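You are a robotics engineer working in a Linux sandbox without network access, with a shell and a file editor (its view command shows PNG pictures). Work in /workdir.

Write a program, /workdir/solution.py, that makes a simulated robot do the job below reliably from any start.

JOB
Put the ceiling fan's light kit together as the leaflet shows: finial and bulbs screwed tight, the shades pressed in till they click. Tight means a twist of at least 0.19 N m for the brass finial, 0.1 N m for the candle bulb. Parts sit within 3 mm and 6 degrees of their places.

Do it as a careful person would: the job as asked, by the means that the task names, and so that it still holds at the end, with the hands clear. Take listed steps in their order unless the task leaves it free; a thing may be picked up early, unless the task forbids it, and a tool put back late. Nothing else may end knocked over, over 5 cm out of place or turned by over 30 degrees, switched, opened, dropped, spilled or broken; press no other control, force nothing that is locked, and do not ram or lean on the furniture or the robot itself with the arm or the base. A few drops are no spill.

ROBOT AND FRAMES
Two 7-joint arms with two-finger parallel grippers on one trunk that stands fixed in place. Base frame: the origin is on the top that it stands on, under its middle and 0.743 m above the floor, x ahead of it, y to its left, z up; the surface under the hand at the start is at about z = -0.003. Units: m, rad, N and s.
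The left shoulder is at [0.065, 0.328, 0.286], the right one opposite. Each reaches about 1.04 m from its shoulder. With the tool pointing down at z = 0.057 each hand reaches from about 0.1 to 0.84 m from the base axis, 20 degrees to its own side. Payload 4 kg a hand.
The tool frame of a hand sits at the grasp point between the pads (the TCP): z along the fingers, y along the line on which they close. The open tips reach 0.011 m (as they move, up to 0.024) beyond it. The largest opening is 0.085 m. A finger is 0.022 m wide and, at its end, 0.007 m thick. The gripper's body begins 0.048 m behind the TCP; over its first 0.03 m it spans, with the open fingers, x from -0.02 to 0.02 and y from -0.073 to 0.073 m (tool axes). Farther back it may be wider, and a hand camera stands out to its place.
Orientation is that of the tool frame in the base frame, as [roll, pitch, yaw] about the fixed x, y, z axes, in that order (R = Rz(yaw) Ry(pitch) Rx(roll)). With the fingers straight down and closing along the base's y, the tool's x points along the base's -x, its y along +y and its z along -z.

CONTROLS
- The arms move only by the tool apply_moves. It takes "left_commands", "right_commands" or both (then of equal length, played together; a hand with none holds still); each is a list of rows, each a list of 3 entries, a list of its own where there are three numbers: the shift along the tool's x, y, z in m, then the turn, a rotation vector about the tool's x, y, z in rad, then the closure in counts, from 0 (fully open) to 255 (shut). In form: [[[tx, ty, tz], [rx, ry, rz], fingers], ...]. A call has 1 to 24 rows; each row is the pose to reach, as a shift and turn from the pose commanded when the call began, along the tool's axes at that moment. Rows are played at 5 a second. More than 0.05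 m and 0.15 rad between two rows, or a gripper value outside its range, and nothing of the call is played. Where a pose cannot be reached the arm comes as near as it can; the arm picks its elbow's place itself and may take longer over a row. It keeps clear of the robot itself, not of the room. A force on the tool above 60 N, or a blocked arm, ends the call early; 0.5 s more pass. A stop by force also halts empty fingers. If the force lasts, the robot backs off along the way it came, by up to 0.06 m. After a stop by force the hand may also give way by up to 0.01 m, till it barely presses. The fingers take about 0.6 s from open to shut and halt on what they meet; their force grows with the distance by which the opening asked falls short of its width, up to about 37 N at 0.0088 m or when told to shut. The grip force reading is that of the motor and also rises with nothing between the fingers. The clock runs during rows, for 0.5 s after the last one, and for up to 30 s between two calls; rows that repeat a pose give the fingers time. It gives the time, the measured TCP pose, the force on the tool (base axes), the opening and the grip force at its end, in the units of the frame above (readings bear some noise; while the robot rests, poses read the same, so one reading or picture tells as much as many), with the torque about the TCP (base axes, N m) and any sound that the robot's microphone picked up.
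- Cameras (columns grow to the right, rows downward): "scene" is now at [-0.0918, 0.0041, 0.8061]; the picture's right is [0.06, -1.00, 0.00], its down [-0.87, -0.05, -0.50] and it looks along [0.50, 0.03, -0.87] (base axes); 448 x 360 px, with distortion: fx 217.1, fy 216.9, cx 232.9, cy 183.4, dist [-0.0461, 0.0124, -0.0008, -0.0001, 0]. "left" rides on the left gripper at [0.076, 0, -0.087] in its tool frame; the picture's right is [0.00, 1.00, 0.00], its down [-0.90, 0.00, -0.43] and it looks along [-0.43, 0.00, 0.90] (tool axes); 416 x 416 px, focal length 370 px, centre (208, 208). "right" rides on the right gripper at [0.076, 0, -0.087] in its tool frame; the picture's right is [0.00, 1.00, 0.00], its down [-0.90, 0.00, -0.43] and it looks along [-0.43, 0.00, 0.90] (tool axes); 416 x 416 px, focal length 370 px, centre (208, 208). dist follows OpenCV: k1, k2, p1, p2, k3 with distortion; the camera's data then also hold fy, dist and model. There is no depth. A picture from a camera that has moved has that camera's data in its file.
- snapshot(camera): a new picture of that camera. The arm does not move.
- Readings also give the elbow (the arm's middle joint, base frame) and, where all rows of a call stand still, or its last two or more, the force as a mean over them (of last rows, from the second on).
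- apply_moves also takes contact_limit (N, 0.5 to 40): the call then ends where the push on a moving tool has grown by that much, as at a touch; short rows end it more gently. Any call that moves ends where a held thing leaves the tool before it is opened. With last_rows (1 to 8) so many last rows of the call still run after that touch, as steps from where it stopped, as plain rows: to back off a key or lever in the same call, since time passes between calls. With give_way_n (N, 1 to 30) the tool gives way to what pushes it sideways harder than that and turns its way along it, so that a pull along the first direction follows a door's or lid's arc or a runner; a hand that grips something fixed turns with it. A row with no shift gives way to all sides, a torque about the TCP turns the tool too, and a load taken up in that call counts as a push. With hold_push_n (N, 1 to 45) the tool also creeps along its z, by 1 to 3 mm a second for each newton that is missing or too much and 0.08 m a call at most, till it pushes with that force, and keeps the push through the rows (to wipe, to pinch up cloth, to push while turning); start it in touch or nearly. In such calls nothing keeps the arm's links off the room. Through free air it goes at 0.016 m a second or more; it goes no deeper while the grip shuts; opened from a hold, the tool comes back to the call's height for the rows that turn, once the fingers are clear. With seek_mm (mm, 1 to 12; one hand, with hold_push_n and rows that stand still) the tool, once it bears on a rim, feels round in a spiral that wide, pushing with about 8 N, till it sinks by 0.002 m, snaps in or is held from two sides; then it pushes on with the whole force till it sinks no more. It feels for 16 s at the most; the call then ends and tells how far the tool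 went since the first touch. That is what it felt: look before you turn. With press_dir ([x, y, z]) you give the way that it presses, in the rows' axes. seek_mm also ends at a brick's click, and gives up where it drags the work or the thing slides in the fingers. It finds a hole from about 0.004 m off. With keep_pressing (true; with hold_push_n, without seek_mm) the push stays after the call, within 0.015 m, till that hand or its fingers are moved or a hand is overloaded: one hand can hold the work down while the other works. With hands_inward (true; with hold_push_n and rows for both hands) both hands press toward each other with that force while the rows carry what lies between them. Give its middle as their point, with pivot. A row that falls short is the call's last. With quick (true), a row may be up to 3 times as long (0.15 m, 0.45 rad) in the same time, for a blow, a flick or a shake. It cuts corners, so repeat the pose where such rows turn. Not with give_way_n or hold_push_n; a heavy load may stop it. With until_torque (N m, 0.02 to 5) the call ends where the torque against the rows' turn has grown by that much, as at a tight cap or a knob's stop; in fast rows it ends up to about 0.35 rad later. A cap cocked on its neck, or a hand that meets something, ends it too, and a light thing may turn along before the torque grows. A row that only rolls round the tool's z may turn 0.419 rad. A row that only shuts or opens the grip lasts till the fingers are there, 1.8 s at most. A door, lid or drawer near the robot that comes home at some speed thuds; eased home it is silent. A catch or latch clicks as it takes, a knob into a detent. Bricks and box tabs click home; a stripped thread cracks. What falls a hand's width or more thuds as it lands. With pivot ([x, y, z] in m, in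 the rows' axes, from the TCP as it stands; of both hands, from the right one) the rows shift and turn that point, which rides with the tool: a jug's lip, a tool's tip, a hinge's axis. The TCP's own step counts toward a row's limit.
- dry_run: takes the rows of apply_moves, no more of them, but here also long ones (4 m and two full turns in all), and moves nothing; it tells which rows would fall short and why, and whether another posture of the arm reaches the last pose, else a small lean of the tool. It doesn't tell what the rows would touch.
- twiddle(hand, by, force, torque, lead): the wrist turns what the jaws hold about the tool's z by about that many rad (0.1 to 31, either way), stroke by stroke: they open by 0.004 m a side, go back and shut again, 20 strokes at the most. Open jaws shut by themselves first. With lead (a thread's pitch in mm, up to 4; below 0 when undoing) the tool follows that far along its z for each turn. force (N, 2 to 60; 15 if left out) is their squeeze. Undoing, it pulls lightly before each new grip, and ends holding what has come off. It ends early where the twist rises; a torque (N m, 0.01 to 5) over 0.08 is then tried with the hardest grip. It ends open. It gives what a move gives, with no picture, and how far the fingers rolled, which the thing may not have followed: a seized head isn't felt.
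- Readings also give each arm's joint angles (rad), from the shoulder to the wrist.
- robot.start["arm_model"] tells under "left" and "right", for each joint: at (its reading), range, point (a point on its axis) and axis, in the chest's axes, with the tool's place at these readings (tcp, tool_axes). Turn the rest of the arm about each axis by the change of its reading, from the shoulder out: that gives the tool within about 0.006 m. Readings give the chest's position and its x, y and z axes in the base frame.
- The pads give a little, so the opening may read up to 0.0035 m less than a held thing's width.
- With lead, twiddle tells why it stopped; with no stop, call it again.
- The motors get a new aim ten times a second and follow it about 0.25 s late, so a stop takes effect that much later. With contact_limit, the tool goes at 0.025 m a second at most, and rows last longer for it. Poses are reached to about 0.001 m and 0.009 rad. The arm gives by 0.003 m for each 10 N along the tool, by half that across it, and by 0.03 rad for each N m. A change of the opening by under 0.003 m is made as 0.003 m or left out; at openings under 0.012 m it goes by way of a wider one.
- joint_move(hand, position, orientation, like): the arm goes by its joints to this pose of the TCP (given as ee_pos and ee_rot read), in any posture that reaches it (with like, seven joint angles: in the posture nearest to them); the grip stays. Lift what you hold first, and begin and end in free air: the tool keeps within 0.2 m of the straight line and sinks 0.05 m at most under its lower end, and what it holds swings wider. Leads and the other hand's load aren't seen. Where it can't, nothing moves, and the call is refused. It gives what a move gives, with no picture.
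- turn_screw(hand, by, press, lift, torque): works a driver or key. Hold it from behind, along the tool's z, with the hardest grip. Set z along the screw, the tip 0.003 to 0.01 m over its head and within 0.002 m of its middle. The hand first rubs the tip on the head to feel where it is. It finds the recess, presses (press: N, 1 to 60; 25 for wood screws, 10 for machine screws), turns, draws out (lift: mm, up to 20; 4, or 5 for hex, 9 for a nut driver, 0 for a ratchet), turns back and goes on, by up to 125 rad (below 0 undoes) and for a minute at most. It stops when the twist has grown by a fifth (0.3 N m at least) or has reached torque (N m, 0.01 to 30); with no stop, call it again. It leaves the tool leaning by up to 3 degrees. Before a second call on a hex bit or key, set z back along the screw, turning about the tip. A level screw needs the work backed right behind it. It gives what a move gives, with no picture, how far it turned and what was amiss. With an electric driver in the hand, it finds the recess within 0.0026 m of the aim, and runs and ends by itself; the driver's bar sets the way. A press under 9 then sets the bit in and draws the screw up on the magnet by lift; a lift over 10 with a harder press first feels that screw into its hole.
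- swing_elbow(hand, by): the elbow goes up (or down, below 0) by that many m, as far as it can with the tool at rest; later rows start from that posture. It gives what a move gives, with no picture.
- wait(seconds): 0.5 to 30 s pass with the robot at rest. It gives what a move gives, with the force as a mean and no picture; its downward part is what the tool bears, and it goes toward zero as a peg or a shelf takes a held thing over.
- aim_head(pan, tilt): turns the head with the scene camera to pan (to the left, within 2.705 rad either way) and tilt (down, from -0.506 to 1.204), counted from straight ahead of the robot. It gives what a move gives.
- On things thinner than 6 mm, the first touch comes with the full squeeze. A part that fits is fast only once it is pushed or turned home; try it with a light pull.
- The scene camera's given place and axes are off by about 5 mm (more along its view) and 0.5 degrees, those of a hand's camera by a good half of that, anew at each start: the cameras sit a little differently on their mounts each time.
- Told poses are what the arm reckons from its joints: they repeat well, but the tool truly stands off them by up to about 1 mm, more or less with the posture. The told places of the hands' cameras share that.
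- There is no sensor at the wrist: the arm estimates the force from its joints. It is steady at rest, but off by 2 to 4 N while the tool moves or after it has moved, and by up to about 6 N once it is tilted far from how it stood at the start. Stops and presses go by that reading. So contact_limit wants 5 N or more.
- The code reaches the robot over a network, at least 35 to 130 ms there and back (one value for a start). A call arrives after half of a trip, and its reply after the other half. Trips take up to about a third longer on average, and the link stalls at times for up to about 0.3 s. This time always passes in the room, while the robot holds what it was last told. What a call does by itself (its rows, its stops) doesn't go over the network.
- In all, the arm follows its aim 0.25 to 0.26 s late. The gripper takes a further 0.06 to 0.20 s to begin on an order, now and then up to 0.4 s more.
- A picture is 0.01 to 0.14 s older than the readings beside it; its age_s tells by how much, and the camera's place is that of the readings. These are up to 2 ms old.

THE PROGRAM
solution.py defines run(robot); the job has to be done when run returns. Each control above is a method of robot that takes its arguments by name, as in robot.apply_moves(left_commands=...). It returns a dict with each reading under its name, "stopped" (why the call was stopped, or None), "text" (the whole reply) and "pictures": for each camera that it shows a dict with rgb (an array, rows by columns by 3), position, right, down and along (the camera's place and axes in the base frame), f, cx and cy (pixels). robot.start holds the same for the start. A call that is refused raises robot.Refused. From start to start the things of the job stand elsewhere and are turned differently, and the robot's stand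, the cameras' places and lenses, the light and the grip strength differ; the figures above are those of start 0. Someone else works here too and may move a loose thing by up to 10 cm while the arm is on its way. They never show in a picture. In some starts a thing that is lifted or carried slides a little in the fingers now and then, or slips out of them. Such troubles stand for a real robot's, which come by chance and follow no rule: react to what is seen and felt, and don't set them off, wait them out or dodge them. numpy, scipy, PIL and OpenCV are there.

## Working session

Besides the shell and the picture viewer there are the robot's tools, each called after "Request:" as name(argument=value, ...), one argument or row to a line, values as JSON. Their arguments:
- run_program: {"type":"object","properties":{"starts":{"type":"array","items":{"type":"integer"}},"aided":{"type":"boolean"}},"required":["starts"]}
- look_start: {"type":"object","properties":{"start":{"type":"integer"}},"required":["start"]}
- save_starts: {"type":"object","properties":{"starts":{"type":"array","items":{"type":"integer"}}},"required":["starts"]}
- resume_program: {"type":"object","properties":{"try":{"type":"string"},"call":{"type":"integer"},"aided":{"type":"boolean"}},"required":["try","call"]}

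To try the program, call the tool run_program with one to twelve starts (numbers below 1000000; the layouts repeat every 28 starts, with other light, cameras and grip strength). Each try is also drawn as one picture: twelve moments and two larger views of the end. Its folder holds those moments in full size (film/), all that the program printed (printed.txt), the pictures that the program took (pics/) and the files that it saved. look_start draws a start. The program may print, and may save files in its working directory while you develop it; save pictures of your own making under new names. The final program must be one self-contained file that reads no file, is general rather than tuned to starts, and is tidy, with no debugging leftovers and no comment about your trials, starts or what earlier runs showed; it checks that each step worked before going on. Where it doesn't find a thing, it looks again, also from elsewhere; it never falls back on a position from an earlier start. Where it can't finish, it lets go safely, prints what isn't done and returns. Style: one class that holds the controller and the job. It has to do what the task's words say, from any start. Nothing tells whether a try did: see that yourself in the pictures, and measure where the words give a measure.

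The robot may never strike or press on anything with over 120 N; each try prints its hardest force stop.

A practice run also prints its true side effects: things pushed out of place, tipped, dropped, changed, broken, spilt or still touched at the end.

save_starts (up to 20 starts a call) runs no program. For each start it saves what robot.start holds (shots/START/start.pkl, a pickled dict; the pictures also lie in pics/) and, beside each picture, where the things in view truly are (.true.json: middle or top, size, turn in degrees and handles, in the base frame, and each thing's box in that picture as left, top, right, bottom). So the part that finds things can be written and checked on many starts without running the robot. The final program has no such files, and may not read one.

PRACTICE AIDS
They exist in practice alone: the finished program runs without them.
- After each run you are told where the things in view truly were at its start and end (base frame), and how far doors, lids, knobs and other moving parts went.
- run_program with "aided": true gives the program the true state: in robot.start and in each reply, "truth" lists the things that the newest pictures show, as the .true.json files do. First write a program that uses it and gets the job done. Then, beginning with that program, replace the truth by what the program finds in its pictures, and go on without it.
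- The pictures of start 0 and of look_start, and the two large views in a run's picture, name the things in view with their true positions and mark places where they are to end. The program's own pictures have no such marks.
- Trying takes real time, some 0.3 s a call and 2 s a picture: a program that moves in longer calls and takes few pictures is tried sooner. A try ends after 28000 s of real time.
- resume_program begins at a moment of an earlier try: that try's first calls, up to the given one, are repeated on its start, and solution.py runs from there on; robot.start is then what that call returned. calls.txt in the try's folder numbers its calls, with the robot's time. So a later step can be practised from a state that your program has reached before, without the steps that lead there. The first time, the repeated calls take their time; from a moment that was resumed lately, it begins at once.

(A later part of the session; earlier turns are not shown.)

```bash
cd /workdir && cat src/e_job.py | head -330
```

```text
    # ------------------------------------------------------------------ fetching a part

    def span(self, grip, more=0.0):
        """The opening with which the fingers pass a part."""
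        return min(grip.width * self.scale + grip.slack + more, OPEN)

    def grasps(self, part, grip):
        """Ways to take a part where it lies: TCPs, tool axes, their worth, and how each holds it."""
        lean, side, spin = (grid.ravel() for grid in np.meshgrid(np.radians(grip.leans), [0, np.pi], around(48)))
        spun = part.R @ turn(np.outer(spin, UP))
        R = spun @ turn([0, grip.flare, 0]) @ turn(np.outer(lean, [1, 0, 0])) @ turn(np.outer(side, UP)) @ DOWN_AXES
        sound = (R[:, 2, 2] < -0.3) & (np.abs(R[:, 2, 1]) < (1 if grip.out else 0.5))
        lean, side, spun, R = lean[sound], side[sound], spun[sound], R[sound]
        across, depth = np.tile(PAD_SPOTS.T, len(grip.ups))
        up = np.repeat(grip.ups, len(PAD_SPOTS))
        touch = np.array([grip.out + 0 * up, 0 * up, up]) * self.scale
        spots = np.array([across, 0 * up, tip_reach(grip.width * self.scale) - depth])
        p = part.p + np.swapaxes(spun @ touch - R @ spots, 1, 2)
        local = hand_balls(self.span(grip))
        points = p[:, :, None] + np.einsum('nij,bj->nbi', R, local[:, :3])[:, None]
        balls = np.concatenate([points, np.broadcast_to(local[:, 3:], points.shape[:-1] + (1,))], -1)
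        r, h = SECTION[part.kind].T * self.scale
        lowest = np.min(part.p[2] + h * part.R[2, 2] - r * np.hypot(*part.R[:2, 2]))
        ground = np.clip(lowest, self.table + 0.001, self.table + 0.006)
        gap = np.min([self.gaps(balls, self.things(part)) - 0.0015, self.gaps(balls, [part]) + 0.002,
                      balls[..., 2] - balls[..., 3] - ground], axis=(0, 3))
        worth = 1000 * (np.minimum(depth, 0.009 - 0.7 * np.abs(across)) + 0.15 * depth - 0.3 * np.abs(up - up[0])
                        + 4 * np.minimum(gap, 0) + 1.6 * np.minimum(gap, 0.003) + 0.15 * np.minimum(gap, 0.01))
        best = np.arange(len(R)), worth.argmax(1)
        worth = worth[best] - 2 * np.minimum(lean, np.pi / 2) ** 2 - 4 * R[:, 2, 2]
        return p[best], R, worth, list(zip(lean, side))

    def seatings(self, hand, held):
        """Rates the ways to lower a held part into a free seat: postures, merits, seats and tool axes."""
        rise = RISE[held.kind]
        seats = [index for index in SEATS[held.kind] if (held.kind, index) not in self.mounted for _ in range(24)]
        R = np.tile(spins(24) @ held.R.T, (len(seats) // 24, 1, 1))
        feet = np.array([self.seat(index) for index in seats])
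        stops = [feet + height * self.scale * UP - R @ held.p for height in (CARRY, rise.top + 0.015, rise.dropped)]
        q, merit = self.stances(hand, stops + [stops[-1] - 0.05 * R[..., 2]], R, self.span(held.grip, WIDER))
        remote = np.linalg.norm(feet - self.arms['right'].base, axis=1)
        return q, merit + 10 * (remote - remote.max()), seats, R

    def plans(self, part):
        """Good ways to take a part, best first; one from which it can't go straight to a seat counts far less."""
        plans = []
        for grip in GRIPS[part.kind]:
            p, R, worth, holds = self.grasps(part, grip)
            for hand in HANDS if holds else []:
                q, merit = self.stances(hand, [p - BACK * R[..., 2], p, p + 0.06 * UP], R, self.span(grip), overlap=0.006)
                for i in {holds[i]: i for i in np.argsort(merit + worth)}.values():
                    plans.append(Record(worth=merit[i] + worth[i] + self.random.normal(0, 0.1 + self.tries / 2),
                                        part=part, hand=hand, q=q[i], held=self.as_held(part, p[i], R[i], grip)))
        good = []
        for plan in sorted(plans, key=lambda each: -each.worth):
            if plan.worth > max([each.worth - 2 for each in good] + [-100]):
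                onward = self.seatings(plan.hand, plan.held)[1].max()
                plan.worth, plan.direct = plan.worth + max(onward, -14), np.isfinite(onward)
                good.append(plan)
        return sorted(good, key=lambda each: -each.worth)

    def choose(self, kind):
        """The part of that kind which is easiest to get."""
        if all(t.kind != kind for t in self.loose):
            self.search([kind], self.hints[:-3:-1] + list(SEARCH_SPOTS + self.random.normal(0, 0.02, 3)))
        parts = [part for part in self.loose if part.kind == kind]
        if not parts:
            raise RuntimeError(f'no {kind} is to be seen')
        plans = [plan for part in parts for plan in self.plans(part)] if len(parts) > 1 else []
        return max(plans, key=lambda each: each.worth).part if plans else parts[0]

    def fetch(self, part):
        """Looks at a part closely and takes it up, unless it has gone."""
        hands = [plan.hand for plan in self.plans(part)[:1]] or HANDS
        self.park(OTHER[hands[0]])
        views = self.look_twice(hands, self.marks(part), 0.18 + self.height(part.kind) / 2, 0.9, part)
        self.review(views, part.p, 0.12)
        if all(t is not part for t in self.loose):
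            return
        self.refit(part, views, self.things(), np.outer([0.4, -0.4, np.pi], unit(np.cross(part.R[:, 2], UP))))
        plans = self.plans(part)
        if not plans:
            self.forget(part)
            raise RuntimeError(f'no hand can get at the {part.kind}')
        hand, grip = plans[0].hand, plans[0].held.grip
        plans = [plan for plan in plans if plan.hand == hand and plan.held.grip is grip]
        self.park(OTHER[hand])
        self.grip(hand, self.span(grip))
        held = plans[self.travel(hand, np.array([plan.q for plan in plans]), [plan.worth for plan in plans])].held
        view = self.snap(hand)
        there = self.refit(part, views + [view], self.things()) and self.match(part, [view], self.things()) > FAINT
        self.forget(part)
        if not there:
            return
        R = part.R @ held.R.T
        p = part.p - R @ held.p
        self.reach_round(hand, part, p, R)
        self.grip(hand, 0)
        self.held[hand] = self.as_held(part, *self.pose(hand), grip)
        self.check_grip(hand)
        self.move(hand, self.pose(hand)[0] + 0.06 * UP, R, step=0.012)

    def reach_round(self, hand, part, p, R):
        """Slides the open fingers round a part; where one meets a neighbour, tries a little to the side."""
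        asides = np.outer([-0.002, 0.002], R[:, 1])
        pads = hand_balls(self.opening(hand))[:PADS]
        room = [self.gaps(np.column_stack([p + aside + pads[:, :3] @ R.T, pads[:, 3]]), self.things()).min()
                for aside in asides]
        for aside in [0, *asides[np.argsort(room)[::-1]]]:
            short = (p - self.pose(hand)[0]) @ R[:, 2]
            self.move(hand, p + aside - min(short + 0.003, 0.045) * R[:, 2], R)
            self.move(hand, p + aside, R, step=0.005, contact_limit=TOUCH)
            if (p - self.pose(hand)[0]) @ R[:, 2] < 0.0035:
                return
        raise RuntimeError(f'the fingers did not get round the {part.kind}')

    def secure_bulb(self):
        """Bulbs may roll a little once the board is touched: one that might roll off it is taken up first."""
        risks = []
        for board, bulb in itertools.permutations(self.loose, 2):
            if (board.kind, bulb.kind) == ('board', 'bulb') and abs(bulb.R[2, 2]) < 0.5:
                belly = bulb.p + bulb.R[:, 2] * GRIPS['bulb'][0].ups[0] * self.scale
                for way in np.outer([1, -1], unit(np.cross(bulb.R[:, 2], UP))):
                    steps = np.arange(-0.003, ROLL, 0.001)
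                    track = (belly + np.outer(steps, way) - board.p) @ board.R / self.scale
                    off = (np.abs(track) > FACE['board'][2])[:, :2].any(1)
                    if off[-1] and not off[0]:
                        risks.append((steps[off.argmax()] + ROLL / 2 * way[0], bulb))
        if risks:
            self.fetch(min(risks, key=lambda risk: risk[0])[1])
        self.settled = not risks or any(self.held.values())

    def put_down(self, hand):
        """Lays what a hand holds on a clear spot, if it can so that a better grip is to be had."""
        held = self.held[hand]
        held.R = frame(held.R[:, 2], np.array([0.0, 1, 0]))
        self.park(OTHER[hand])
        spots = np.array([(x, y, self.table) for x in np.arange(0.15, 0.8, 0.03) for y in np.arange(-0.15, 0.25, 0.03)])
        spots = spots[np.abs(np.linalg.norm(spots - self.arms[hand].base, axis=1) - 0.55) < 0.22]
        room = self.gaps(np.column_stack([spots + 0.02 * UP, np.full(len(spots), 0.08)]), self.things())
        room -= 0.03 * np.linalg.norm(spots - self.pose(hand)[0], axis=1)
        spots = spots[np.argsort(-room + self.random.normal(0, 0.004, len(room)))[:6]]
        lays = [self.thing(held.kind, spot + rise * UP - R[:, 2] * self.height(held.kind) / 2, R)
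                for spot in spots for rise, turns in self.rests(held.kind)[held.kind == 'bulb':2] for R in turns[::2]]
        R = np.vstack([lay.R @ spins(12) @ held.R.T for lay in lays])
        p = np.repeat([lay.p for lay in lays], 12, 0) - R @ held.p
        q, merit = self.stances(hand, [p + 0.06 * UP, p], R, self.span(held.grip, WIDER))
        merit -= 10 * np.abs(R[:, 2, 1])
        for i in np.argsort(-merit.reshape(-1, 12).max(1))[:16]:
            if any(plan.direct for plan in self.plans(lays[i])[:1]):
                merit[12 * i:12 * i + 12] += 20
                break
        i = self.travel(hand, q, merit)
        self.move(hand, p[i] + 0.02 * UP, R[i])
        self.move(hand, p[i] - 0.015 * UP, R[i], step=0.003, contact_limit=TOUCH)
        self.loose.append(self.load(hand))
        self.let_go(hand, self.span(held.grip, WIDER))

    def let_go(self, hand, width):
        self.held[hand] = None
        self.grip(hand, width)
        p, R = self.pose(hand)
        self.move(hand, p - BACK * R[..., 2], R, step=0.015)

    # ------------------------------------------------------------------ setting a part in

    def check_fitter(self, views, others=()):
        before = self.fitter.p = np.r_[self.fitter.p[:2], self.table]
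        there = self.refit(self.fitter, views, self.things() + list(others), least=FAINT)
        if not there or np.linalg.norm(self.fitter.p - before) > 0.01:
            raise RuntimeError('the fitter is not where it was')

    def measure_load(self, hand, views):
        """Finds anew how a part sits in the fingers, together with the fitter under it."""
        part, R = self.load(hand), self.pose(hand)[1]
        part.R = frame(part.R[:, 2], R[:, 1])
        spread = [0.0015, 0.004, 0.004, 0.1, 0.05 if part.kind in ('bulb', 'shade') else 0.01, 0]
        self.check_fitter(views, [part])
        for pivots, slides in (([0.25, -0.25], np.outer([0.006, -0.006], UP)),
                               ([0.5, -0.5, 0.8, -0.8], 0.01 * level(around(8)) @ R[:, [0, 2, 1]].T)):
            if self.refit(part, views, self.things(), np.outer(pivots, R[:, 1]), slides, spread):
                self.fit([(part, np.array(spread) / 3), (self.fitter, SPREAD['fitter'])], views, self.things(), 3)
                self.held[hand] = self.as_held(part, *self.pose(hand), self.held[hand].grip)
                return part
        raise RuntimeError(f'the {part.kind} is not to be made out in the hand')

    def carry(self, hand, point, **limits):
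        """Takes the lower end of the held part straight to a point, with the part upright."""
        R = righting(self.load(hand).R[:, 2]) @ self.pose(hand)[1]
        return self.move(hand, point - R @ self.held[hand].p, R, **limits)

    def has_dropped(self, part, index):
        rise = RISE[part.kind]
        off = part.p - self.seat(index, (rise.rim + rise.dropped) / 2)
        return off[2] < 0 and np.hypot(*off[:2]) < 0.004

    def set_in(self, hand):
        """Lowers the held part into a seat while the other hand watches, and lets go once it is in."""
        kind, grip, watcher = self.held[hand].kind, self.held[hand].grip, OTHER[hand]
        rise = RISE[kind]
        q, merit, seats, _ = self.seatings(hand, self.held[hand])
        if not np.isfinite(merit.max()):
            return self.put_down(hand)
        index, self.clicked = seats[self.travel(hand, q, merit)], False
        balls, down = self.standing_balls(hand, self.held[hand]), (rise.dropped - CARRY) * self.scale * UP
        shifts = [*np.linspace(0, down, 4), down - BACK * self.pose(hand)[1][:, 2]]
        self.claimed[hand] = np.vstack([balls + np.r_[shift, 0.01] for shift in shifts])
        self.check_fitter([self.look([watcher], self.marks(self.fitter), 0.38, 0.7, but=self.fitter)])
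        for attempt in range(3):
            self.carry(hand, self.seat(index, rise.top + 0.016))
            views = self.look_twice([watcher], self.marks(self.load(hand))[:10], 0.17 + self.height(kind) / 2, 0.5)
            self.measure_load(hand, views + [self.snap(hand)])
            for shift in [0 * UP, *0.0014 * attempt * level(around(6) + attempt)][:7 if attempt else 1]:
                self.carry(hand, self.seat(index, rise.top + 0.008) + shift)
                self.carry(hand, self.seat(index, rise.top + 0.004) + shift)
                if kind == 'shade':
                    self.carry(hand, self.seat(index, rise.rim + 0.008) + shift, step=0.005, contact_limit=TOUCH)
                self.carry(hand, self.seat(index, rise.dropped - 0.002) + shift, step=0.003, contact_limit=TOUCH)
                if self.has_dropped(self.load(hand), index) and self.seen_dropped(self.load(hand), index, watcher):
                    self.let_go(hand, self.span(grip, WIDER * (kind != 'shade')))
                    self.mounted[kind, index] = rise.dropped
                    if not self.seen_dropped(self.seated(kind, index), index, watcher):
                        raise RuntimeError(f'the {kind} did not stay in its seat')
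                    self.claimed[hand] = NO_BALLS
                    return None
                self.carry(hand, np.r_[self.load(hand).p[:2], self.seat(index, rise.top + 0.008)[2]], step=0.01)
        raise RuntimeError(f'the {kind} does not go in')

    def gauge(self, part, index, views):
        """Fits the fitter and a part that stands in one of its seats; tells whether the part is there."""
        known = dict(self.mounted)
        self.mounted.pop((part.kind, index), None)
        try:
            self.check_fitter(views, [part])
            trials = [self.thing(part.kind, self.seat(index, height), part.R)
                      for height in sorted(set(vars(RISE[part.kind]).values()))]
            for trial in trials:
                self.fit([(trial, [0.001, 0.001, 0.003, 0.03, 0.03, 0])], views, self.things(), 4)
                trial.score = self.match(trial, views, self.things())
        finally:
            self.mounted = known
        vars(part).update(vars(max(trials, key=lambda t: t.score - 12 * min(abs(t.p[2] - part.p[2]), 0.006))))
        return part.score > FAINT

    def seen_dropped(self, part, index, watcher):
        return self.gauge(part, index, [self.snap(watcher)]) and self.has_dropped(part, index)

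    # ------------------------------------------------------------------ making a part fast

    def overhead(self, hand, p, width, rolls):
        """For each angle of the last joint, the posture over p with the tool straight down, and a merit."""
        q, merit = self.stances(hand, [p + BACK * UP, p], spins(8) @ DOWN_AXES, width, overlap=0.01)
        merit[np.abs(q[:, 4]) > 1] = -np.inf
        q = np.tile(q[merit.argmax()], (len(rolls), 1))
        q[:, 6] = np.array(rolls) * self.arms[hand].axes[6, 2]
        return q, merit.max()

    def holds(self, hand, index):
        """Rates the ways to hold the fitter by a cup but the given one: postures, merits, cups and grips."""
        cups, bearing, lean, side = (grid.ravel() for grid in np.meshgrid(
            [k for k in range(4) if k != index], np.linspace(-1.4, 1.4, 11), np.radians([30, 45, 60, 72]), [0, np.pi]))
        R = (self.fitter.R @ turn(np.outer((cups + 1) * np.pi / 2 + bearing, UP)) @ turn(np.outer(lean, [1, 0, 0]))
             @ turn(np.outer(side, UP)) @ DOWN_AXES)
        p = np.array([self.seat(k, 0.047) for k in cups]) - 0.01 * R[..., 2]
        width = 2 * self.radius('cup') + 0.012
        q, merit = self.stances(hand, [p - BACK * R[..., 2], p], R, width, overlap=-0.003)
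        able = np.flatnonzero(np.isfinite(merit))
        claimed = self.claimed[OTHER[hand]]
        for i, balls in zip(able, self.arm_balls(hand, q[able], width) if len(able) else []):
            balls = np.vstack([balls, balls + np.r_[BACK * R[i, :, 2], 0]])
            apart = np.min(cdist(balls[:, :3], claimed[:, :3]) - balls[:, 3:] - claimed[:, 3])
            merit[i] += 100 * min(apart - 0.05, 0) if apart > 0.015 else -np.inf
        return Record(q=q, merit=merit - np.abs(bearing), p=(p - self.fitter.p) @ self.fitter.R,
                      R=self.fitter.R.T @ R, width=width)

    def hold_fitter(self, index, p, width):
        """Has one hand hold the fitter so that the other can turn freely at p; tells which that is."""
        offers = []
        for hand in HANDS:
            q, merit = self.overhead(hand, p, width, np.linspace(-STROKE / 2, STROKE / 2, 13))
            balls = self.arm_balls(hand, q, width)[:, PADS:].reshape(-1, 4)
            self.claimed[hand] = np.vstack([balls, balls - np.r_[BACK * UP, 0]])
            holds = self.holds(OTHER[hand], index)
            offers.append((merit + holds.merit.max(), hand, q[0], holds))
        merit, hand, q, holds = max(offers, key=lambda offer: offer[0])
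        helper = OTHER[hand]
        self.claimed = {hand: NO_BALLS, helper: NO_BALLS}
        if not np.isfinite(merit):
            raise RuntimeError('there is no room for both hands at the fitter')
        self.park(hand)
        self.grip(helper, holds.width)
        i = self.travel(helper, holds.q, holds.merit)
        self.check_fitter([self.snap(helper)])
        cup, R = self.fitter.p + self.fitter.R @ holds.p[i], self.fitter.R @ holds.R[i]
        self.move(helper, cup - 0.03 * R[:, 2], R)
        self.move(helper, cup, R, step=0.005, contact_limit=TOUCH)
        self.grip(helper, 0)
        if abs(self.opening(helper) - 2 * self.radius('cup')) > 0.005:
            raise RuntimeError('the fitter is not between the fingers')
        self.grip(hand, width)
        self.travel(hand, q[None])
        return hand

    def roll(self, hand, axes, angle, p, sink=0.0, step=0.41, first=1, **limits):
        """Rolls the tool on the upright line through p, to that angle from the given axes."""
        here, R = self.pose(hand)
        twist = angle - rotation_vector(axes.T @ R)[2]
        count = int(np.ceil(abs(twist) / step + 1e-6))
        shares = np.r_[np.zeros(first), np.arange(1, count + 1) / count][:24, None]
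        stopped = self.play(hand, (p - here - shares * sink * UP) @ R, shares * twist * UP, **limits)
        if not stopped and shares[-1, 0] < 1:
            sunk = shares[-1, 0] * sink
            return self.roll(hand, axes, angle, p - sunk * UP, sink - sunk, step, **limits)
        return stopped

    def screw(self, kind, index):
        """Turns a part down its thread, stroke by stroke, till it is tight."""
        rise, grip = RISE[kind], GRIPS[kind][0]
        width, above = self.span(grip, 2 * WIDER), grip.ups[0] + (tip_reach(grip.width) - 0.009) / self.scale
        hand = self.hold_fitter(index, self.seat(index, rise.dropped + above), width)
        self.check_fitter([self.snap(hand)])
        R = frame(-UP, self.pose(hand)[1][:, 0])
        axes, height, lead = R @ turn(STROKE / 2 * UP), self.mounted[kind, index], THREAD[kind] * STROKE / (2 * np.pi)
        self.move(hand, self.seat(index, height + above + 0.03), R)
        if self.move(hand, self.seat(index, height + above), R, step=0.005, contact_limit=TOUCH):
            raise RuntimeError(f'the fingers did not get round the {kind}')
        stops = 0
        for _ in range(int((rise.dropped - rise.home) / lead) + 7):
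            sink = min(lead, height - rise.home)
```

```bash
cd /workdir && cat src/e_job.py | tail -n +331
```

```text
            self.closure[hand] = 255
            stopped = self.roll(hand, axes, STROKE / 2, self.seat(index, height + above), sink, first=3,
                                step=0.3 if height - rise.home > 1.7 * lead else 0.14, until_torque=TIGHT)
            stops = stops + 1 if stopped else 0
            if stops == 2:
                break
            height -= sink
            self.grip(hand, width)
            self.roll(hand, axes, -STROKE / 2, self.seat(index, height + above))
        self.let_go(hand, width)
        self.let_go(OTHER[hand], 2 * self.radius('cup') + 0.012)
        self.park(hand)
        self.mounted[kind, index] = height
        part = self.seated(kind, index)
        views = self.look_twice([OTHER[hand]], self.marks(part), 0.22, 0.4)
        if not self.gauge(part, index, views) or part.p[2] > self.seat(index, rise.home + 0.003)[2] or stops < 2:
            raise RuntimeError(f'the {kind} is not tight')

    def press(self, kind, index):
        """Reaches into a shade, either side of its bulb, and bears on the rim with the knuckles till it clicks."""
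        width = 2 * (SHADE_MOUTH * self.scale - KNUCKLE[0])
        rim = RISE[kind].dropped + (self.height(kind) + tip_reach(width)) / self.scale
        outward = unit(self.seat(index) - self.fitter.p)
        axes = spins(24) @ DOWN_AXES
        stops = [self.seat(index, rim) + height * UP for height in (BACK, -KNUCKLE[1] / 2)]
        offers = [(hand, *self.stances(hand, stops, axes, width, overlap=0.005)) for hand in HANDS]
        hand, q, merit = max(offers, key=lambda offer: offer[2].max())
        self.park(OTHER[hand])
        R = axes[self.travel(hand, q, merit + 3 * axes[..., 0] @ outward)]
        self.grip(hand, width)
        self.check_fitter([self.snap(hand)])
        p = self.seat(index, rim)
        self.move(hand, p + 0.02 * UP, R)
        idle, pushed = self.now[hand + '_ft_force'][2], np.zeros(3)
        self.move(hand, p - KNUCKLE[1] * UP, R, step=0.005, contact_limit=2 * TOUCH)
        while not self.clicked and self.now[hand + '_ft_force'][2] - idle < HARDEST and pushed[2] < 0.045:
            step = np.r_[(p - self.pose(hand)[0])[:2], -0.003] @ R
            self.play(hand, [step / 2, step], np.zeros((2, 3)))
            pushed += step
        self.play(hand, np.linspace(0, -pushed, 5), np.zeros((5, 3)))
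        self.move(hand, p + BACK * UP, R, step=0.012)
        if not self.clicked:
            raise RuntimeError('the shade did not click')

    # ------------------------------------------------------------------ the job

    def withdraw(self):
        """Takes both hands clear of the work; a carried part stays in its hand."""
        self.claimed = {hand: NO_BALLS for hand in HANDS}
        for hand in HANDS:
            p, R = self.pose(hand)
            if self.held[hand]:
                self.move(hand, p + max(self.table + CARRY - self.load(hand).p[2], 0) * UP, R, step=0.015)
            elif self.gaps(self.standing_balls(hand)[:PADS], self.things()).min() < 0.015 or p[2] < 0.12:
                self.let_go(hand, min(self.opening(hand) + 0.01 * (self.closure[hand] == 255), OPEN))
        for hand in sorted(HANDS, key=lambda each: -self.pose(each)[0][2]):
            self.park(hand)

    def next_step(self):
        """Does what the leaflet asks for next."""
        kind = self.undone()[0]
        waiting = [index for index in SEATS[kind] if (kind, index) in self.mounted.keys() - self.done]
        if not self.settled and self.tries < 3 and not self.mounted:
            self.secure_bulb()
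        elif waiting:
            if kind in THREAD:
                self.screw(kind, waiting[0])
            elif kind == 'shade' and not self.clicked:
                self.press(kind, waiting[0])
            self.mounted[kind, waiting[0]] = RISE[kind].home
            self.done.add((kind, waiting[0]))
        elif not any(self.held.values()):
            self.fetch(self.choose(kind))
        for hand in HANDS:
            if self.held[hand] and self.held[hand].kind == kind:
                self.set_in(hand)
            elif self.held[hand]:
                self.put_down(hand)

    def undone(self):
        return [kind for kind in SEATS for index in SEATS[kind] if (kind, index) not in self.done]

    def take_stock(self):
        """After a setback, sees where the fitter is and whether the part last set in is still there."""
        self.withdraw()
        views = self.look_twice(self.free_hands(), self.marks(self.fitter), 0.45, 1.2, self.fitter)
        if not self.refit(self.fitter, views, self.fixed):
            self.fitter = self.find_one('fitter', views, self.fitter.p, 0.12)
        self.park(views[0].hand)
        for kind, index in self.mounted.keys() - self.done:
            part = self.seated(kind, index)
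            views = self.look_twice(self.free_hands(), self.marks(part), 0.24, 0.6)
            self.park(views[0].hand)
            if not self.gauge(part, index, views) or not self.has_dropped(part, index):
                del self.mounted[kind, index]
                self.hints.append(part.p)

    def assemble(self):
        ready, upset = False, False
        while self.undone() and self.tries < 16:
            left = len(self.undone())
            try:
                if not ready:
                    self.get_ready()
                elif upset:
                    self.take_stock()
                ready, upset = True, False
                self.next_step()
            except (RuntimeError, self.robot.Refused) as setback:
                print(f'Setback: {setback}.')
                upset = True
            self.tries = self.tries + 1 if len(self.undone()) == left else 0
        try:
            self.withdraw()
            for hand in HANDS:
                if self.held[hand]:
                    self.put_down(hand)
                    self.park(hand)
        except (RuntimeError, self.robot.Refused) as setback:
            print(f'The hands could not be taken clear: {setback}.')
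        print('Not done: ' + ', '.join(self.undone()) + '.' if self.undone() else 'The light kit is put together.')


def run(robot):
    LightKit(robot).assemble()
```

```bash
cd /workdir && cat src/c_see.py src/d_find.py
```

```text
    # ------------------------------------------------------------------ shapes

    def thing(self, kind, p, R):
        return Record(kind=kind, p=np.array(p, float), R=R, score=0.0)

    def things(self, but=None):
        return [t for t in self.fixed + self.loose + [self.fitter, self.leaflet] if t is not None and t is not but]

    def scale_of(self, thing):
        return 1 if thing.kind in ('column', 'mast', 'leaflet') else self.scale

    def height(self, kind):
        return SECTION[kind][:, 1].max() * self.scale if kind in SECTION else 0.012 if kind == 'board' else 0.1

    def radius(self, kind):
        return SECTION[kind][:, 0].max() * self.scale

    def middle(self, thing):
        return thing.p + thing.R[:, 2] * self.height(thing.kind) / 2

    def seat(self, index, rise=0.0, fitter=None):
        """A point on the axis of cup 0 to 3, or of the stud (None), in the kit's own scale."""
        fitter = fitter or self.fitter
        out = 0 if index is None else CUP_CIRCLE * level(index * np.pi / 2)
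        return fitter.p + fitter.R @ (out + rise * UP) * self.scale

    def solids(self, thing):
        """The solids of revolution, as (section, origin, axes), that make up a thing."""
        if thing.kind == 'fitter':
            parts = [('hub', None, 0)] + [('cup', k, 0) for k in range(4)]
            parts += [(kind, k, rise) for (kind, k), rise in self.mounted.items()]
            return [(SECTION[kind] * self.scale, self.seat(k, rise, thing), thing.R)
                    for kind, k, rise in parts]
        if thing.kind == 'board':
            return [(SECTION['holder'] * self.scale, thing.p + thing.R @ at * self.scale, thing.R) for at in HOLDERS]
        return [(SECTION[thing.kind] * self.scale_of(thing), thing.p, thing.R)] if thing.kind in SECTION else []

    def seated(self, kind, index):
        return self.thing(kind, self.seat(index, self.mounted[kind, index]), self.fitter.R)

    def load(self, hand):
        """What a hand holds, in the base frame."""
        (p, R), part = self.pose(hand), self.held[hand]
        return self.thing(part.kind, p + R @ part.p, R @ part.R)

    @staticmethod
    def as_held(part, p, R, grip):
        return Record(kind=part.kind, p=R.T @ (part.p - p), R=R.T @ part.R, grip=grip)

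    def marks(self, thing):
        """A few points spread over a thing, to tell how well it is in sight."""
        if thing.kind == 'fitter':
            return np.array([self.seat(index, 0.06, thing) for index in (None, 0, 1, 2, 3)])
        if thing.kind == 'board':
            return thing.p + (HOLDERS * self.scale + 0.02 * UP) @ thing.R.T
        axis = np.linspace(thing.p, 2 * self.middle(thing) - thing.p, 3)
        return (axis[:, None] + 0.7 * self.radius(thing.kind) * level(around(5)) @ thing.R.T).reshape(-1, 3)

    def gaps(self, balls, things):
        """How far each ball keeps clear of the things, up to ROOM."""
        points, radii = balls[..., :3].reshape(-1, 3), balls[..., 3].ravel()
        gap = np.full(len(points), ROOM)
        for thing in things:
            if thing.kind in FACE:
                local = (points - thing.p) @ thing.R / self.scale_of(thing)
                near = np.flatnonzero(local[:, 2] < PRISM[thing.kind][:, 1].max() + radii + ROOM)
                x, y, z = local[near].T
                ways = np.array([np.abs(x) - FACE[thing.kind][1, 0], beyond(PRISM[thing.kind], y, z)])
                away = np.linalg.norm(np.maximum(ways, 0), axis=0) + np.minimum(ways.max(0), 0)
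                gap[near] = np.minimum(gap[near], away - radii[near] - 0.01 * (thing.kind == 'leaflet'))
            for section, p, R in self.solids(thing):
                near = np.flatnonzero(cdist([p], points)[0] < np.hypot(*section.T).max() + radii + ROOM)
                x, y, h = ((points[near] - p) @ R).T
                gap[near] = np.minimum(gap[near], beyond(section, np.hypot(x, y), h) - radii[near])
        return gap.reshape(balls.shape[:-1])

    def cones(self, things):
        """All faces of the things: origins, axes, and the section's first and last points."""
        rows = [np.hstack([np.tile(np.r_[p, R[:, 2]], (len(section) - 1, 1)), section[:-1], section[1:]])
                for thing in things for section, p, R in self.solids(thing)]
        return np.split(np.vstack(rows + [np.zeros((0, 10))]), [3, 6, 8], axis=1)

    def outline(self, thing, eye, spacing):
        """Points on the contours and creases of a thing as seen from eye, with their tangents."""
        points, tangents = [], []
        if thing.kind in FACE:
            corners = thing.p + self.scale_of(thing) * FACE[thing.kind] @ thing.R.T
            sides = np.roll(corners, -1, 0) - corners
            points, tangents = [corners + share * sides for share in np.linspace(0.03, 0.97, 20)], [unit(sides)] * 20
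        for section, p, R in self.solids(thing):
            local = R.T @ (eye - p)
            away, bearing = np.hypot(*local[:2]), np.arctan2(local[1], local[0])
            steps = np.diff(section, axis=0)
            dr, dh = unit(steps).T
            swing, base = dh * away, -dh * section[:-1, 0] - dr * (local[2] - section[:-1, 1])
            for i, (r, h) in enumerate(section[:-1]):
                if abs(base[i]) < swing[i]:
                    count = int(np.ceil(np.hypot(*steps[i]) / spacing))
                    along = section[i] + (np.arange(count)[:, None] + 0.5) / count * steps[i]
                    for out in level(bearing + np.array([-1, 1]) * np.arccos(-base[i] / swing[i])):
                        plane = np.array([out, UP]) @ R.T
                        points.append(p + along @ plane)
                        tangents.append(np.tile([dr[i], dh[i]] @ plane, (count, 1)))
                if i == 0:
                    continue
                angles = around(max(8, int(2 * np.pi * r / spacing)))
                before, after = (swing[i - 1:i + 1, None] * np.cos(angles) + base[i - 1:i + 1, None]) > 0
                bend = np.arctan2(dr[i - 1] * dh[i] - dh[i - 1] * dr[i], dr[i - 1] * dr[i] + dh[i - 1] * dh[i])
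                angles = bearing + angles[(before != after) & (bend > 0) | before & after & (bend > 0.75)]
                points.append(p + (r * level(angles) + h * UP) @ R.T)
                tangents.append(level(angles + np.pi / 2) @ R.T)
        return np.vstack(points), np.vstack(tangents)

    def hidden(self, points, eye, things, balls):
        """Which of the points the things or the balls hide from the eye."""
        rays = unit(eye - points)
        far = np.linalg.norm(eye - points, axis=1)[:, None]
        to_ball = balls[:, :3] - points[:, None]
        t = np.einsum('pbk,pk->pb', to_ball, rays)
        missed = np.sum(to_ball ** 2, 2) - t ** 2
        hit = ((missed < (balls[:, 3] + 0.002) ** 2) & (t > 0) & (t < far)).any(1)
        origin, axis, first, last = self.cones(things)
        dr, dh = unit(last - first).T
        start = points[:, None] - origin
        h0, h1 = np.einsum('pck,ck->pc', start, axis), rays @ axis.T
        xx, xd, dd = np.sum(start ** 2, 2) - h0 ** 2, np.einsum('pck,pk->pc', start, rays) - h0 * h1, 1 - h1 ** 2
        e0, e1 = dh * first[:, 0] + dr * (h0 - first[:, 1]), dr * h1
        a, b = dh ** 2 * dd - e1 ** 2, dh ** 2 * xd - e0 * e1
        square = e0 ** 2 * dd - 2 * e0 * e1 * xd + e1 ** 2 * xx - dh ** 2 * (xx * dd - xd ** 2)
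        for sign in (-1, 1):
            t = (sign * np.abs(dh) * np.sqrt(np.abs(square)) - b) / (a + 1e-15)
            r = np.sqrt(np.abs(xx + 2 * t * xd + t * t * dd)) - first[:, 0]
            h = h0 + t * h1 - first[:, 1]
            along = r * dr + h * dh
            hit |= ((np.abs(r * dh - h * dr) < 1e-6) & (along > 0) & (t > 0.003) & (t < far)
                    & (along < np.linalg.norm(last - first, axis=1))).any(1)
        return hit

    # ------------------------------------------------------------------ pictures

    def snap(self, hand):
        """A view: a hand's picture made ready for edge finding, with its camera's data."""
        picture = self.robot.snapshot(camera=hand)['pictures'][hand]
        rgb = cv2.GaussianBlur(picture['rgb'].astype(np.float32), (0, 0), 0.8)
        at = np.array(picture['position'])
        balls = np.vstack([self.standing_balls(hand) for hand in HANDS])
        balls = balls[np.linalg.norm(balls[:, :3] - at, axis=1) > balls[:, 3] + 0.02]
        return Record(hand=hand, rgb=rgb, image=np.log(rgb + 40), ridges=None, balls=balls, at=at,
                      f=picture['f'], centre=np.array([picture['cx'], picture['cy']]) - 0.5,
                      axes=np.column_stack([picture[k] for k in ('right', 'down', 'along')]))

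    def eye(self, view):
        mount = self.mount[view.hand]
        return view.at + view.axes @ mount[:3], view.axes @ turn(mount[3:])

    def project(self, view, points):
        eye, axes = self.eye(view)
        local = (points - eye) @ axes
        return local[..., :2] / np.maximum(local[..., 2:], 0.01) * view.f + view.centre

    @staticmethod
    def inside(view, pixels):
        return ((pixels > 2) & (pixels < np.array(view.rgb.shape[1::-1]) - 3)).all(-1)

    @staticmethod
    def sample(image, pixels):
        return cv2.remap(image, pixels.astype(np.float32), None, cv2.INTER_LINEAR,
                         borderMode=cv2.BORDER_REPLICATE)

    def contour(self, thing, view, others, pitch=5):
        """The outline's points that a view shows: in space, in pixels, and their normals there."""
        eye = self.eye(view)[0]
        points, tangents = self.outline(thing, eye, pitch * np.linalg.norm(eye - self.middle(thing)) / view.f)
        pixels = self.project(view, points)
        normals = unit(self.project(view, points + 1e-4 * tangents) - pixels)[:, ::-1] * [1, -1]
        seen = self.inside(view, pixels)
        seen[seen] = ~self.hidden(points[seen], eye, [thing] + [t for t in others if t is not thing], view.balls)
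        return points[seen], pixels[seen], normals[seen]

    def edges(self, view, pixels, normals, reach):
        """How far along each normal the likeliest edge lies, and how clear it is (0 to 1)."""
        steps = np.arange(-np.ceil(reach) - 1, np.ceil(reach) + 1.1, 0.5)
        line = pixels[:, None] + steps[:, None] * normals[:, None]
        side = normals[:, None, ::-1] * [1, -1]
        left, right = self.sample(view.image, line - side), self.sample(view.image, line + side)
        both = (left + right) / 2
        slope = np.linalg.norm(both[:, 2:] - both[:, :-2], axis=2)
        askew = np.linalg.norm(right - left, axis=2)[:, 2:-2] / 2
        before, peak, after = slope[:, :-2], slope[:, 1:-1], slope[:, 2:]
        clear = np.maximum(peak - 1.5 * askew - 0.005, 0) * (peak >= before) * (peak >= after)
        clear /= clear + 0.025
        best = np.arange(len(pixels)), np.argmax(clear * np.exp(-0.5 * (steps[2:-2] / reach) ** 2), 1)
        shift = 0.25 * (before - after)[best] / np.minimum((before - 2 * peak + after)[best], -1e-6)
        return steps[2:-2][best[1]] + np.clip(shift, -0.25, 0.25), clear[best]

    def match(self, thing, views, others):
        """The share of a thing's outline that lies on edges in the views."""
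        marks = [np.zeros(6)]
        for view in views:
            _, pixels, normals = self.contour(thing, view, others, 3)
            if len(pixels):
                slack = 0.8 + 0.0007 * view.f / np.linalg.norm(view.at - thing.p)
                off, clear = self.edges(view, pixels, normals, slack)
                marks.append(clear * np.exp(-0.5 * (off / slack) ** 2))
        return float(np.concatenate(marks).mean())

    def fit(self, free, views, others, widest=6, calibrate=False):
        """Moves things till their outlines lie on the views' edges.

        free pairs each thing with how far it is likely to be off along and about its own axes.
        Edges are sought within widest pixels at first, then ever nearer. Each view may be off a
        little as a whole, since the arm is. With calibrate, the cameras' mounts and the kit's
        scale are fitted too.
        """
        things = [thing for thing, _ in free]
        others = things + [t for t in others if all(t is not u for u in things)]
        first_view, first_mount = 6 * len(free), 6 * len(free) + 3 * len(views)
        loose = np.r_[np.ravel([spread for _, spread in free]), np.full(3 * len(views), 0.0005),
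                      np.r_[np.tile([0.003, 0.003, 0.006, 0.006, 0.006, 0.006], 2), 0.04] * calibrate]
        moved = np.zeros(len(loose))
        if calibrate:
            moved[first_mount:] = np.r_[self.mount['left'], self.mount['right'], self.scale - 1] / loose[first_mount:]
        views = [Record(**vars(view)) for view in views]
        for reach in [r for r in (10, 8, 7, 6, 4, 3, 2, 1.5) if r <= widest]:
            rows, offs, weights = [], [], []
            for (i, thing), (j, view) in itertools.product(enumerate(things), enumerate(views)):
                points, pixels, normals = self.contour(thing, view, others, 4)
                if not len(points):
                    continue
                off, clear = self.edges(view, pixels, normals, reach)
                eye, axes = self.eye(view)
                local = (points - eye) @ axes
                pull = np.column_stack([normals, -np.sum(normals * local[:, :2], 1) / local[:, 2]])
                pull *= view.f / local[:, 2:]
                world = pull @ axes.T
                row = np.zeros((len(points), len(loose)))
                row[:, 6 * i:6 * i + 3] = world @ thing.R
                row[:, 6 * i + 3:6 * i + 6] = np.cross(points - self.middle(thing), world) @ thing.R
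                row[:, first_view + 3 * j:first_view + 3 * j + 3] = -world
                k = first_mount + 6 * (view.hand == 'right')
                row[:, k:k + 6] = -np.hstack([pull, np.cross(local, pull)])
                row[:, -1] = np.sum(world * (points - thing.p), 1)
                rows.append(row * loose)
                offs.append(off)
                weights.append(clear)
            if not rows:
                return
            rows, offs, weights = np.vstack(rows), np.concatenate(offs), np.concatenate(weights)
            step = np.zeros(len(loose))
            for spread in np.array([1, 0.6, 0.4, 0.3, 0.3]) * reach:
                weighted = rows.T * (weights / (1 + ((offs - rows @ step) / spread) ** 2) ** 2 / reach)
                step = np.linalg.solve(weighted @ rows + np.eye(len(loose)), weighted @ offs - moved)
            moved += step
            step *= loose
            for thing, change in zip(things, step[:first_view].reshape(-1, 6)):
                middle = self.middle(thing) + thing.R @ change[:3]
                thing.R = thing.R @ turn(change[3:])
                thing.p = thing.p + middle - self.middle(thing)
            for view, change in zip(views, step[first_view:first_mount].reshape(-1, 3)):
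                view.at = view.at + change
            for hand, change in zip(HANDS, step[first_mount:-1].reshape(2, 6)):
                self.mount[hand] = self.mount[hand] + change
            self.scale *= 1 + step[-1]

    def refit(self, thing, views, others, twists=(), shifts=(), spread=None, least=SEEN):
        """Fits a thing from where it is taken to be, and from there turned or shifted; keeps the best."""
        middle, half = self.middle(thing), self.height(thing.kind) / 2
        trials = [self.thing(thing.kind, thing.p + shift, thing.R) for shift in (0, *shifts)]
        trials += [self.thing(thing.kind, middle - half * R[:, 2], R) for R in (turn(t) @ thing.R for t in twists)]
        others = [t for t in others if t is not thing]
        for trial in trials:
            self.fit([(trial, spread or SPREAD[thing.kind])], views, others,
                     6 if thing.kind in SECTION else 10, calibrate=self.fitter is None)
            trial.score = self.match(trial, views, others)
        best = max(trials, key=lambda t: t.score)
        if best.score > least:
            vars(thing).update(vars(best))
        return best.score > least

    # ------------------------------------------------------------------ finding things

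    def ridges(self, view):
        """For twelve directions, how clear an edge across that direction lies near each pixel."""
        if view.ridges is None:
            dx, dy = (cv2.Sobel(view.image, cv2.CV_32F, *order, scale=0.125) for order in ((1, 0), (0, 1)))
            slope = np.array([np.linalg.norm(dx * np.cos(a) + dy * np.sin(a), axis=2) for a in around(24)[:12]])
            clear = np.maximum(slope - 1.5 * np.roll(slope, 6, 0) - 0.005, 0).astype(np.float32)
            view.ridges = np.array([cv2.GaussianBlur(cv2.dilate(c / (c + 0.04), None), (0, 0), 1) for c in clear])
        return view.ridges

    def rests(self, kind):
        """The ways a thing may rest: the height of its middle over the table, and its axes."""
        half = self.height(kind) / 2
        if kind not in SECTION:
            alike = kind == 'fitter' and all(index is None for _, index in self.mounted)
            return [(half, spins(120)[:30 if alike else 120])]
        rests = [(half + 0.005, [np.eye(3)])]
        for rise, slope in {'finial': [(0.016, 0)], 'shade': [(0.039, 0.2)],
                            'bulb': [(0.02, 0), (0.024, 0.45), (0.024, -0.45)]}.get(kind, []):
            rests.append((rise, [frame(level(a) + slope * UP, UP) for a in around(30)]))
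        return rests

    def coloured_like(self, kind, view, middles):
        """Whether the view shows that kind's colour round these places: how blue and how light it is."""
        spread, blues, lights = COLOUR[kind]
        pixels = self.project(view, middles[:, None] + spread * level(around(7)))
        rgb = self.sample(view.rgb, pixels)
        blue = np.percentile(rgb[..., 2] / (rgb.max(2) + 1), 85 if kind == 'leaflet' else 50, 1)
        light = np.percentile(rgb.max(2), 25 if kind == 'board' else 50, 1)
        return self.inside(view, pixels).all(1) & (blue == np.clip(blue, *blues)) & (light == np.clip(light, *lights))

    def guesses(self, kind, view, centre, span):
        """Poses near the centre in which a thing's outline meets the view's edges, best first."""
        step = 0.003 if kind in SECTION else 0.006
        tile = np.stack(np.meshgrid(*[np.arange(-20, 20) * step] * 2, [0]), -1).reshape(-1, 3)
        count = int(np.ceil(span / (20 * step)))
        corners = (np.arange(count) - (count - 1) / 2) * 40 * step
        ridges, eye, found = self.ridges(view), self.eye(view)[0], []
        for x, y, (rise, turns) in itertools.product(corners, corners, self.rests(kind)):
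            middle = np.array([centre[0] + x, centre[1] + y, self.table + rise])
            shifts = tile[self.coloured_like(kind, view, middle + tile)]
            for R in turns if len(shifts) else []:
                if kind == 'leaflet' and R[:, 1] @ (self.fitter.p - middle) < 0:
                    continue
                thing = self.thing(kind, middle - R[:, 2] * self.height(kind) / 2, R)
                points, tangents = self.outline(thing, eye, 0.008 if kind in ('fitter', 'board', 'shade') else 0.003)
                keep = np.flatnonzero(~self.hidden(points, eye, [thing], NO_BALLS))
                keep = keep[::max(1, len(keep) // (80 if kind in ('fitter', 'board') else 32))]
                along = self.project(view, points[keep] + 1e-4 * tangents[keep]) - self.project(view, points[keep])
                way = np.round(np.arctan2(-along[:, 0], along[:, 1]) / np.pi * 12).astype(int) % 12
                pixels = self.project(view, points[keep] + shifts[:, None])
                seen = self.inside(view, pixels)
                pixels = ((pixels + 0.5) * seen[..., None]).astype(int)
                scores = np.mean(ridges[way, pixels[..., 1], pixels[..., 0]] * seen, 1)
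                while scores.max() > 0.25:
                    best = shifts[scores.argmax()]
                    found.append((scores.max(), self.thing(kind, thing.p + best, R)))
                    scores[np.linalg.norm(shifts - best, axis=1) < 8 * step] = 0
        return [thing for _, thing in sorted(found, key=lambda pair: -pair[0])]

    def overlap(self, one, two):
        """Whether two things would have to share their room."""
        def core(thing):
            return np.reshape([np.r_[p + share * section[:, 1].max() * R[:, 2], 0.003]
                               for section, p, R in self.solids(thing) for share in (0.4, 0.55, 0.7)], (-1, 4))
        if one.kind == two.kind and np.linalg.norm(self.middle(one) - self.middle(two)) < 0.025:
            return True
        return any((self.gaps(core(a), [b]) < 0).any() for a, b in ((one, two), (two, one))
                   if a.kind != 'fitter' and (a.kind, b.kind) != ('board', 'bulb'))

    def in_sight(self, thing, view, others):
        marks = self.marks(thing)
        hidden = self.hidden(marks, view.at, [t for t in others if t is not thing], view.balls)
        return np.mean(self.inside(view, self.project(view, marks)) & ~hidden) > 0.55

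    def find(self, kind, views, centre, span, known):
        """The things of a kind that the views show near the centre, besides the known ones."""
        tried, fitted = [], []
        for guess in itertools.chain(*itertools.zip_longest(*[self.guesses(kind, v, centre, span) for v in views])):
            if guess is None or len(fitted) >= 16:
                continue
            heading = guess.R[:, 2 if kind in SECTION else 0]
            if any(np.linalg.norm(self.middle(guess) - p) < 0.015 and heading @ z > 0.5 for p, z in tried):
                continue
            tried.append((self.middle(guess), heading))
            if not any(self.overlap(guess, other) for other in known):
                self.refit(guess, views, known)
                fitted.append(guess)
        found = []
        for thing in sorted(fitted, key=lambda t: -t.score):
            if thing.score > SEEN and not any(self.overlap(thing, other) for other in known + found):
                shown = [self.coloured_like(kind, view, self.middle(thing)[None])[0] for view in views
                         if kind == 'leaflet' or self.in_sight(thing, view, known)]
                if shown and np.mean(shown) >= 0.5:
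                    found.append(thing)
        return found

    # ------------------------------------------------------------------ looking

    def look(self, hands, marks, distance, slope, views=(), but=None):
        """A new view of the marks from about that distance and slope, and from a side not seen yet."""
        target = marks.mean(0)
        slopes = np.repeat([0.3, 0.55, 0.8, 1.05, 1.3], 20)
        ways = np.cos(slopes)[:, None] * level(np.tile(around(20), 5)) + np.outer(np.sin(slopes), UP)
        worth = self.random.normal(0, 0.2, len(ways)) - 14 * (slopes - slope) ** 2
        for view in views:
            alike = ways @ unit(view.at - target)
            worth -= 6 * alike ** 2 + 20 * alike ** 12
        way, roll, farther = (grid.ravel() for grid in np.meshgrid(range(len(ways)), range(6), [1, 1.25, 1.6]))
        R = np.array([frame(-w, UP) for w in ways])[way] @ spins(12)[2 * roll + 1] @ CAMERA_AXES.T
        p = target + distance * farther[:, None] * ways[way] - R @ CAMERA_AT
        offers = []
        for hand in hands:
            balls = self.standing_balls(OTHER[hand])
            hidden = np.array([self.hidden(marks, target + distance * w, self.things(but), balls).mean() for w in ways])
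            q, merit = self.stances(hand, [p], R, OPEN, alone=False, overlap=0.005 - ROOM)
            offers.append((hand, q, merit + (worth - 12 * hidden)[way] - 6 * (farther - 1)))
        hand, q, merit = max(offers, key=lambda offer: offer[2].max())
        self.travel(hand, q, merit)
        self.grip(hand, OPEN)
        return self.snap(hand)

    def look_twice(self, hands, marks, distance, slope, but=None):
        first = self.look(hands, marks, distance, slope, but=but)
        return [first, self.look([first.hand], marks, distance, slope, [first], but)]

    def free_hands(self):
        return [hand for hand in HANDS if not self.held[hand]]

    def lacking(self, kind):
        """How many things of a kind are not accounted for."""
        known = [t.kind for t in self.loose + list(self.held.values()) if t] + [k for k, _ in self.mounted]
        return len(SEATS.get(kind, [None])) - known.count(kind)

    def review(self, views, centre, span):
        """Brings the list of loose things up to date with what the views show."""
        for thing in list(self.loose):
            if all(self.in_sight(thing, view, self.things()) for view in views):
                if not self.refit(thing, views, self.things()):
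                    self.forget(thing)
        for kind in ('board', 'cover', 'shade', 'bulb', 'finial'):
            if self.lacking(kind):
                self.loose += self.find(kind, views, centre, span, self.things())[:self.lacking(kind)]

    def forget(self, thing):
        self.loose = [t for t in self.loose if t is not thing]
        self.hints.append(thing.p)

    def search(self, kinds, spots):
        """Looks over the table, spot by spot, till all things of these kinds are found."""
        for spot in spots:
            if not any(self.lacking(kind) for kind in kinds):
                return
            centre = np.r_[spot[:2], self.table]
            views = self.look_twice(self.free_hands(), centre + 0.12 * level(around(8)), 0.47, 1.35)
            self.review(views, centre, 0.24)
            self.park(views[0].hand)

    def find_one(self, kind, views, centre, span):
        for thing in self.find(kind, views, centre, span, self.fixed):
            return thing
        raise RuntimeError(f'the {kind} is not to be seen')

    def get_ready(self):
        """Finds the fitter, the leaflet and the parts, and trues both cameras on the fitter."""
        for hand in HANDS:
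            p, R = self.pose(hand)
            self.move(hand, np.r_[p[:2], max(p[2], ALOFT + 0.09)], R)
        for hand in sorted(HANDS, key=lambda each: -abs(self.pose(each)[0][1])):
            self.park(hand)
        self.fitter, self.leaflet, self.floor, views = None, None, ALOFT, []
        for hand in HANDS:
            views += [self.look([hand], self.random.normal(spot, 0.05, (8, 3)), 0.78, slope)
                      for spot, slope in (((0.5, 0.05, 0), 1.25), ((0.5, -0.15, 0.1), 1.05))]
            self.park(hand)
        self.fitter = self.find_one('fitter', views[::2], (0.5, 0.05), 0.24)
        self.fit([(self.fitter, [0.01, 0.01, 0.006, 0, 0, 0.1])], views, self.fixed, 10, calibrate=True)
        self.leaflet = self.find_one('leaflet', views, self.fitter.p, 0.36)
        self.floor = 0.09
        for hand in HANDS:
            for distance, slope in ((0.33, 0.6), (0.24, 1.3), (0.27, 0.7)):
                views.append(self.look([hand], self.marks(self.fitter), distance, slope,
                                       [view for view in views[4:] if view.hand == hand], self.fitter))
            self.park(hand)
        self.fit([(self.fitter, [0.01, 0.01, 0.01, 0, 0, 0.1])], views, self.fixed, 10, calibrate=True)
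        if self.match(self.fitter, views, self.fixed) < SEEN:
            raise RuntimeError('the views of the fitter do not agree')
        self.table = self.floor = self.fitter.p[2]
        self.search(['board', *SEATS], SEARCH_SPOTS[:3])
```

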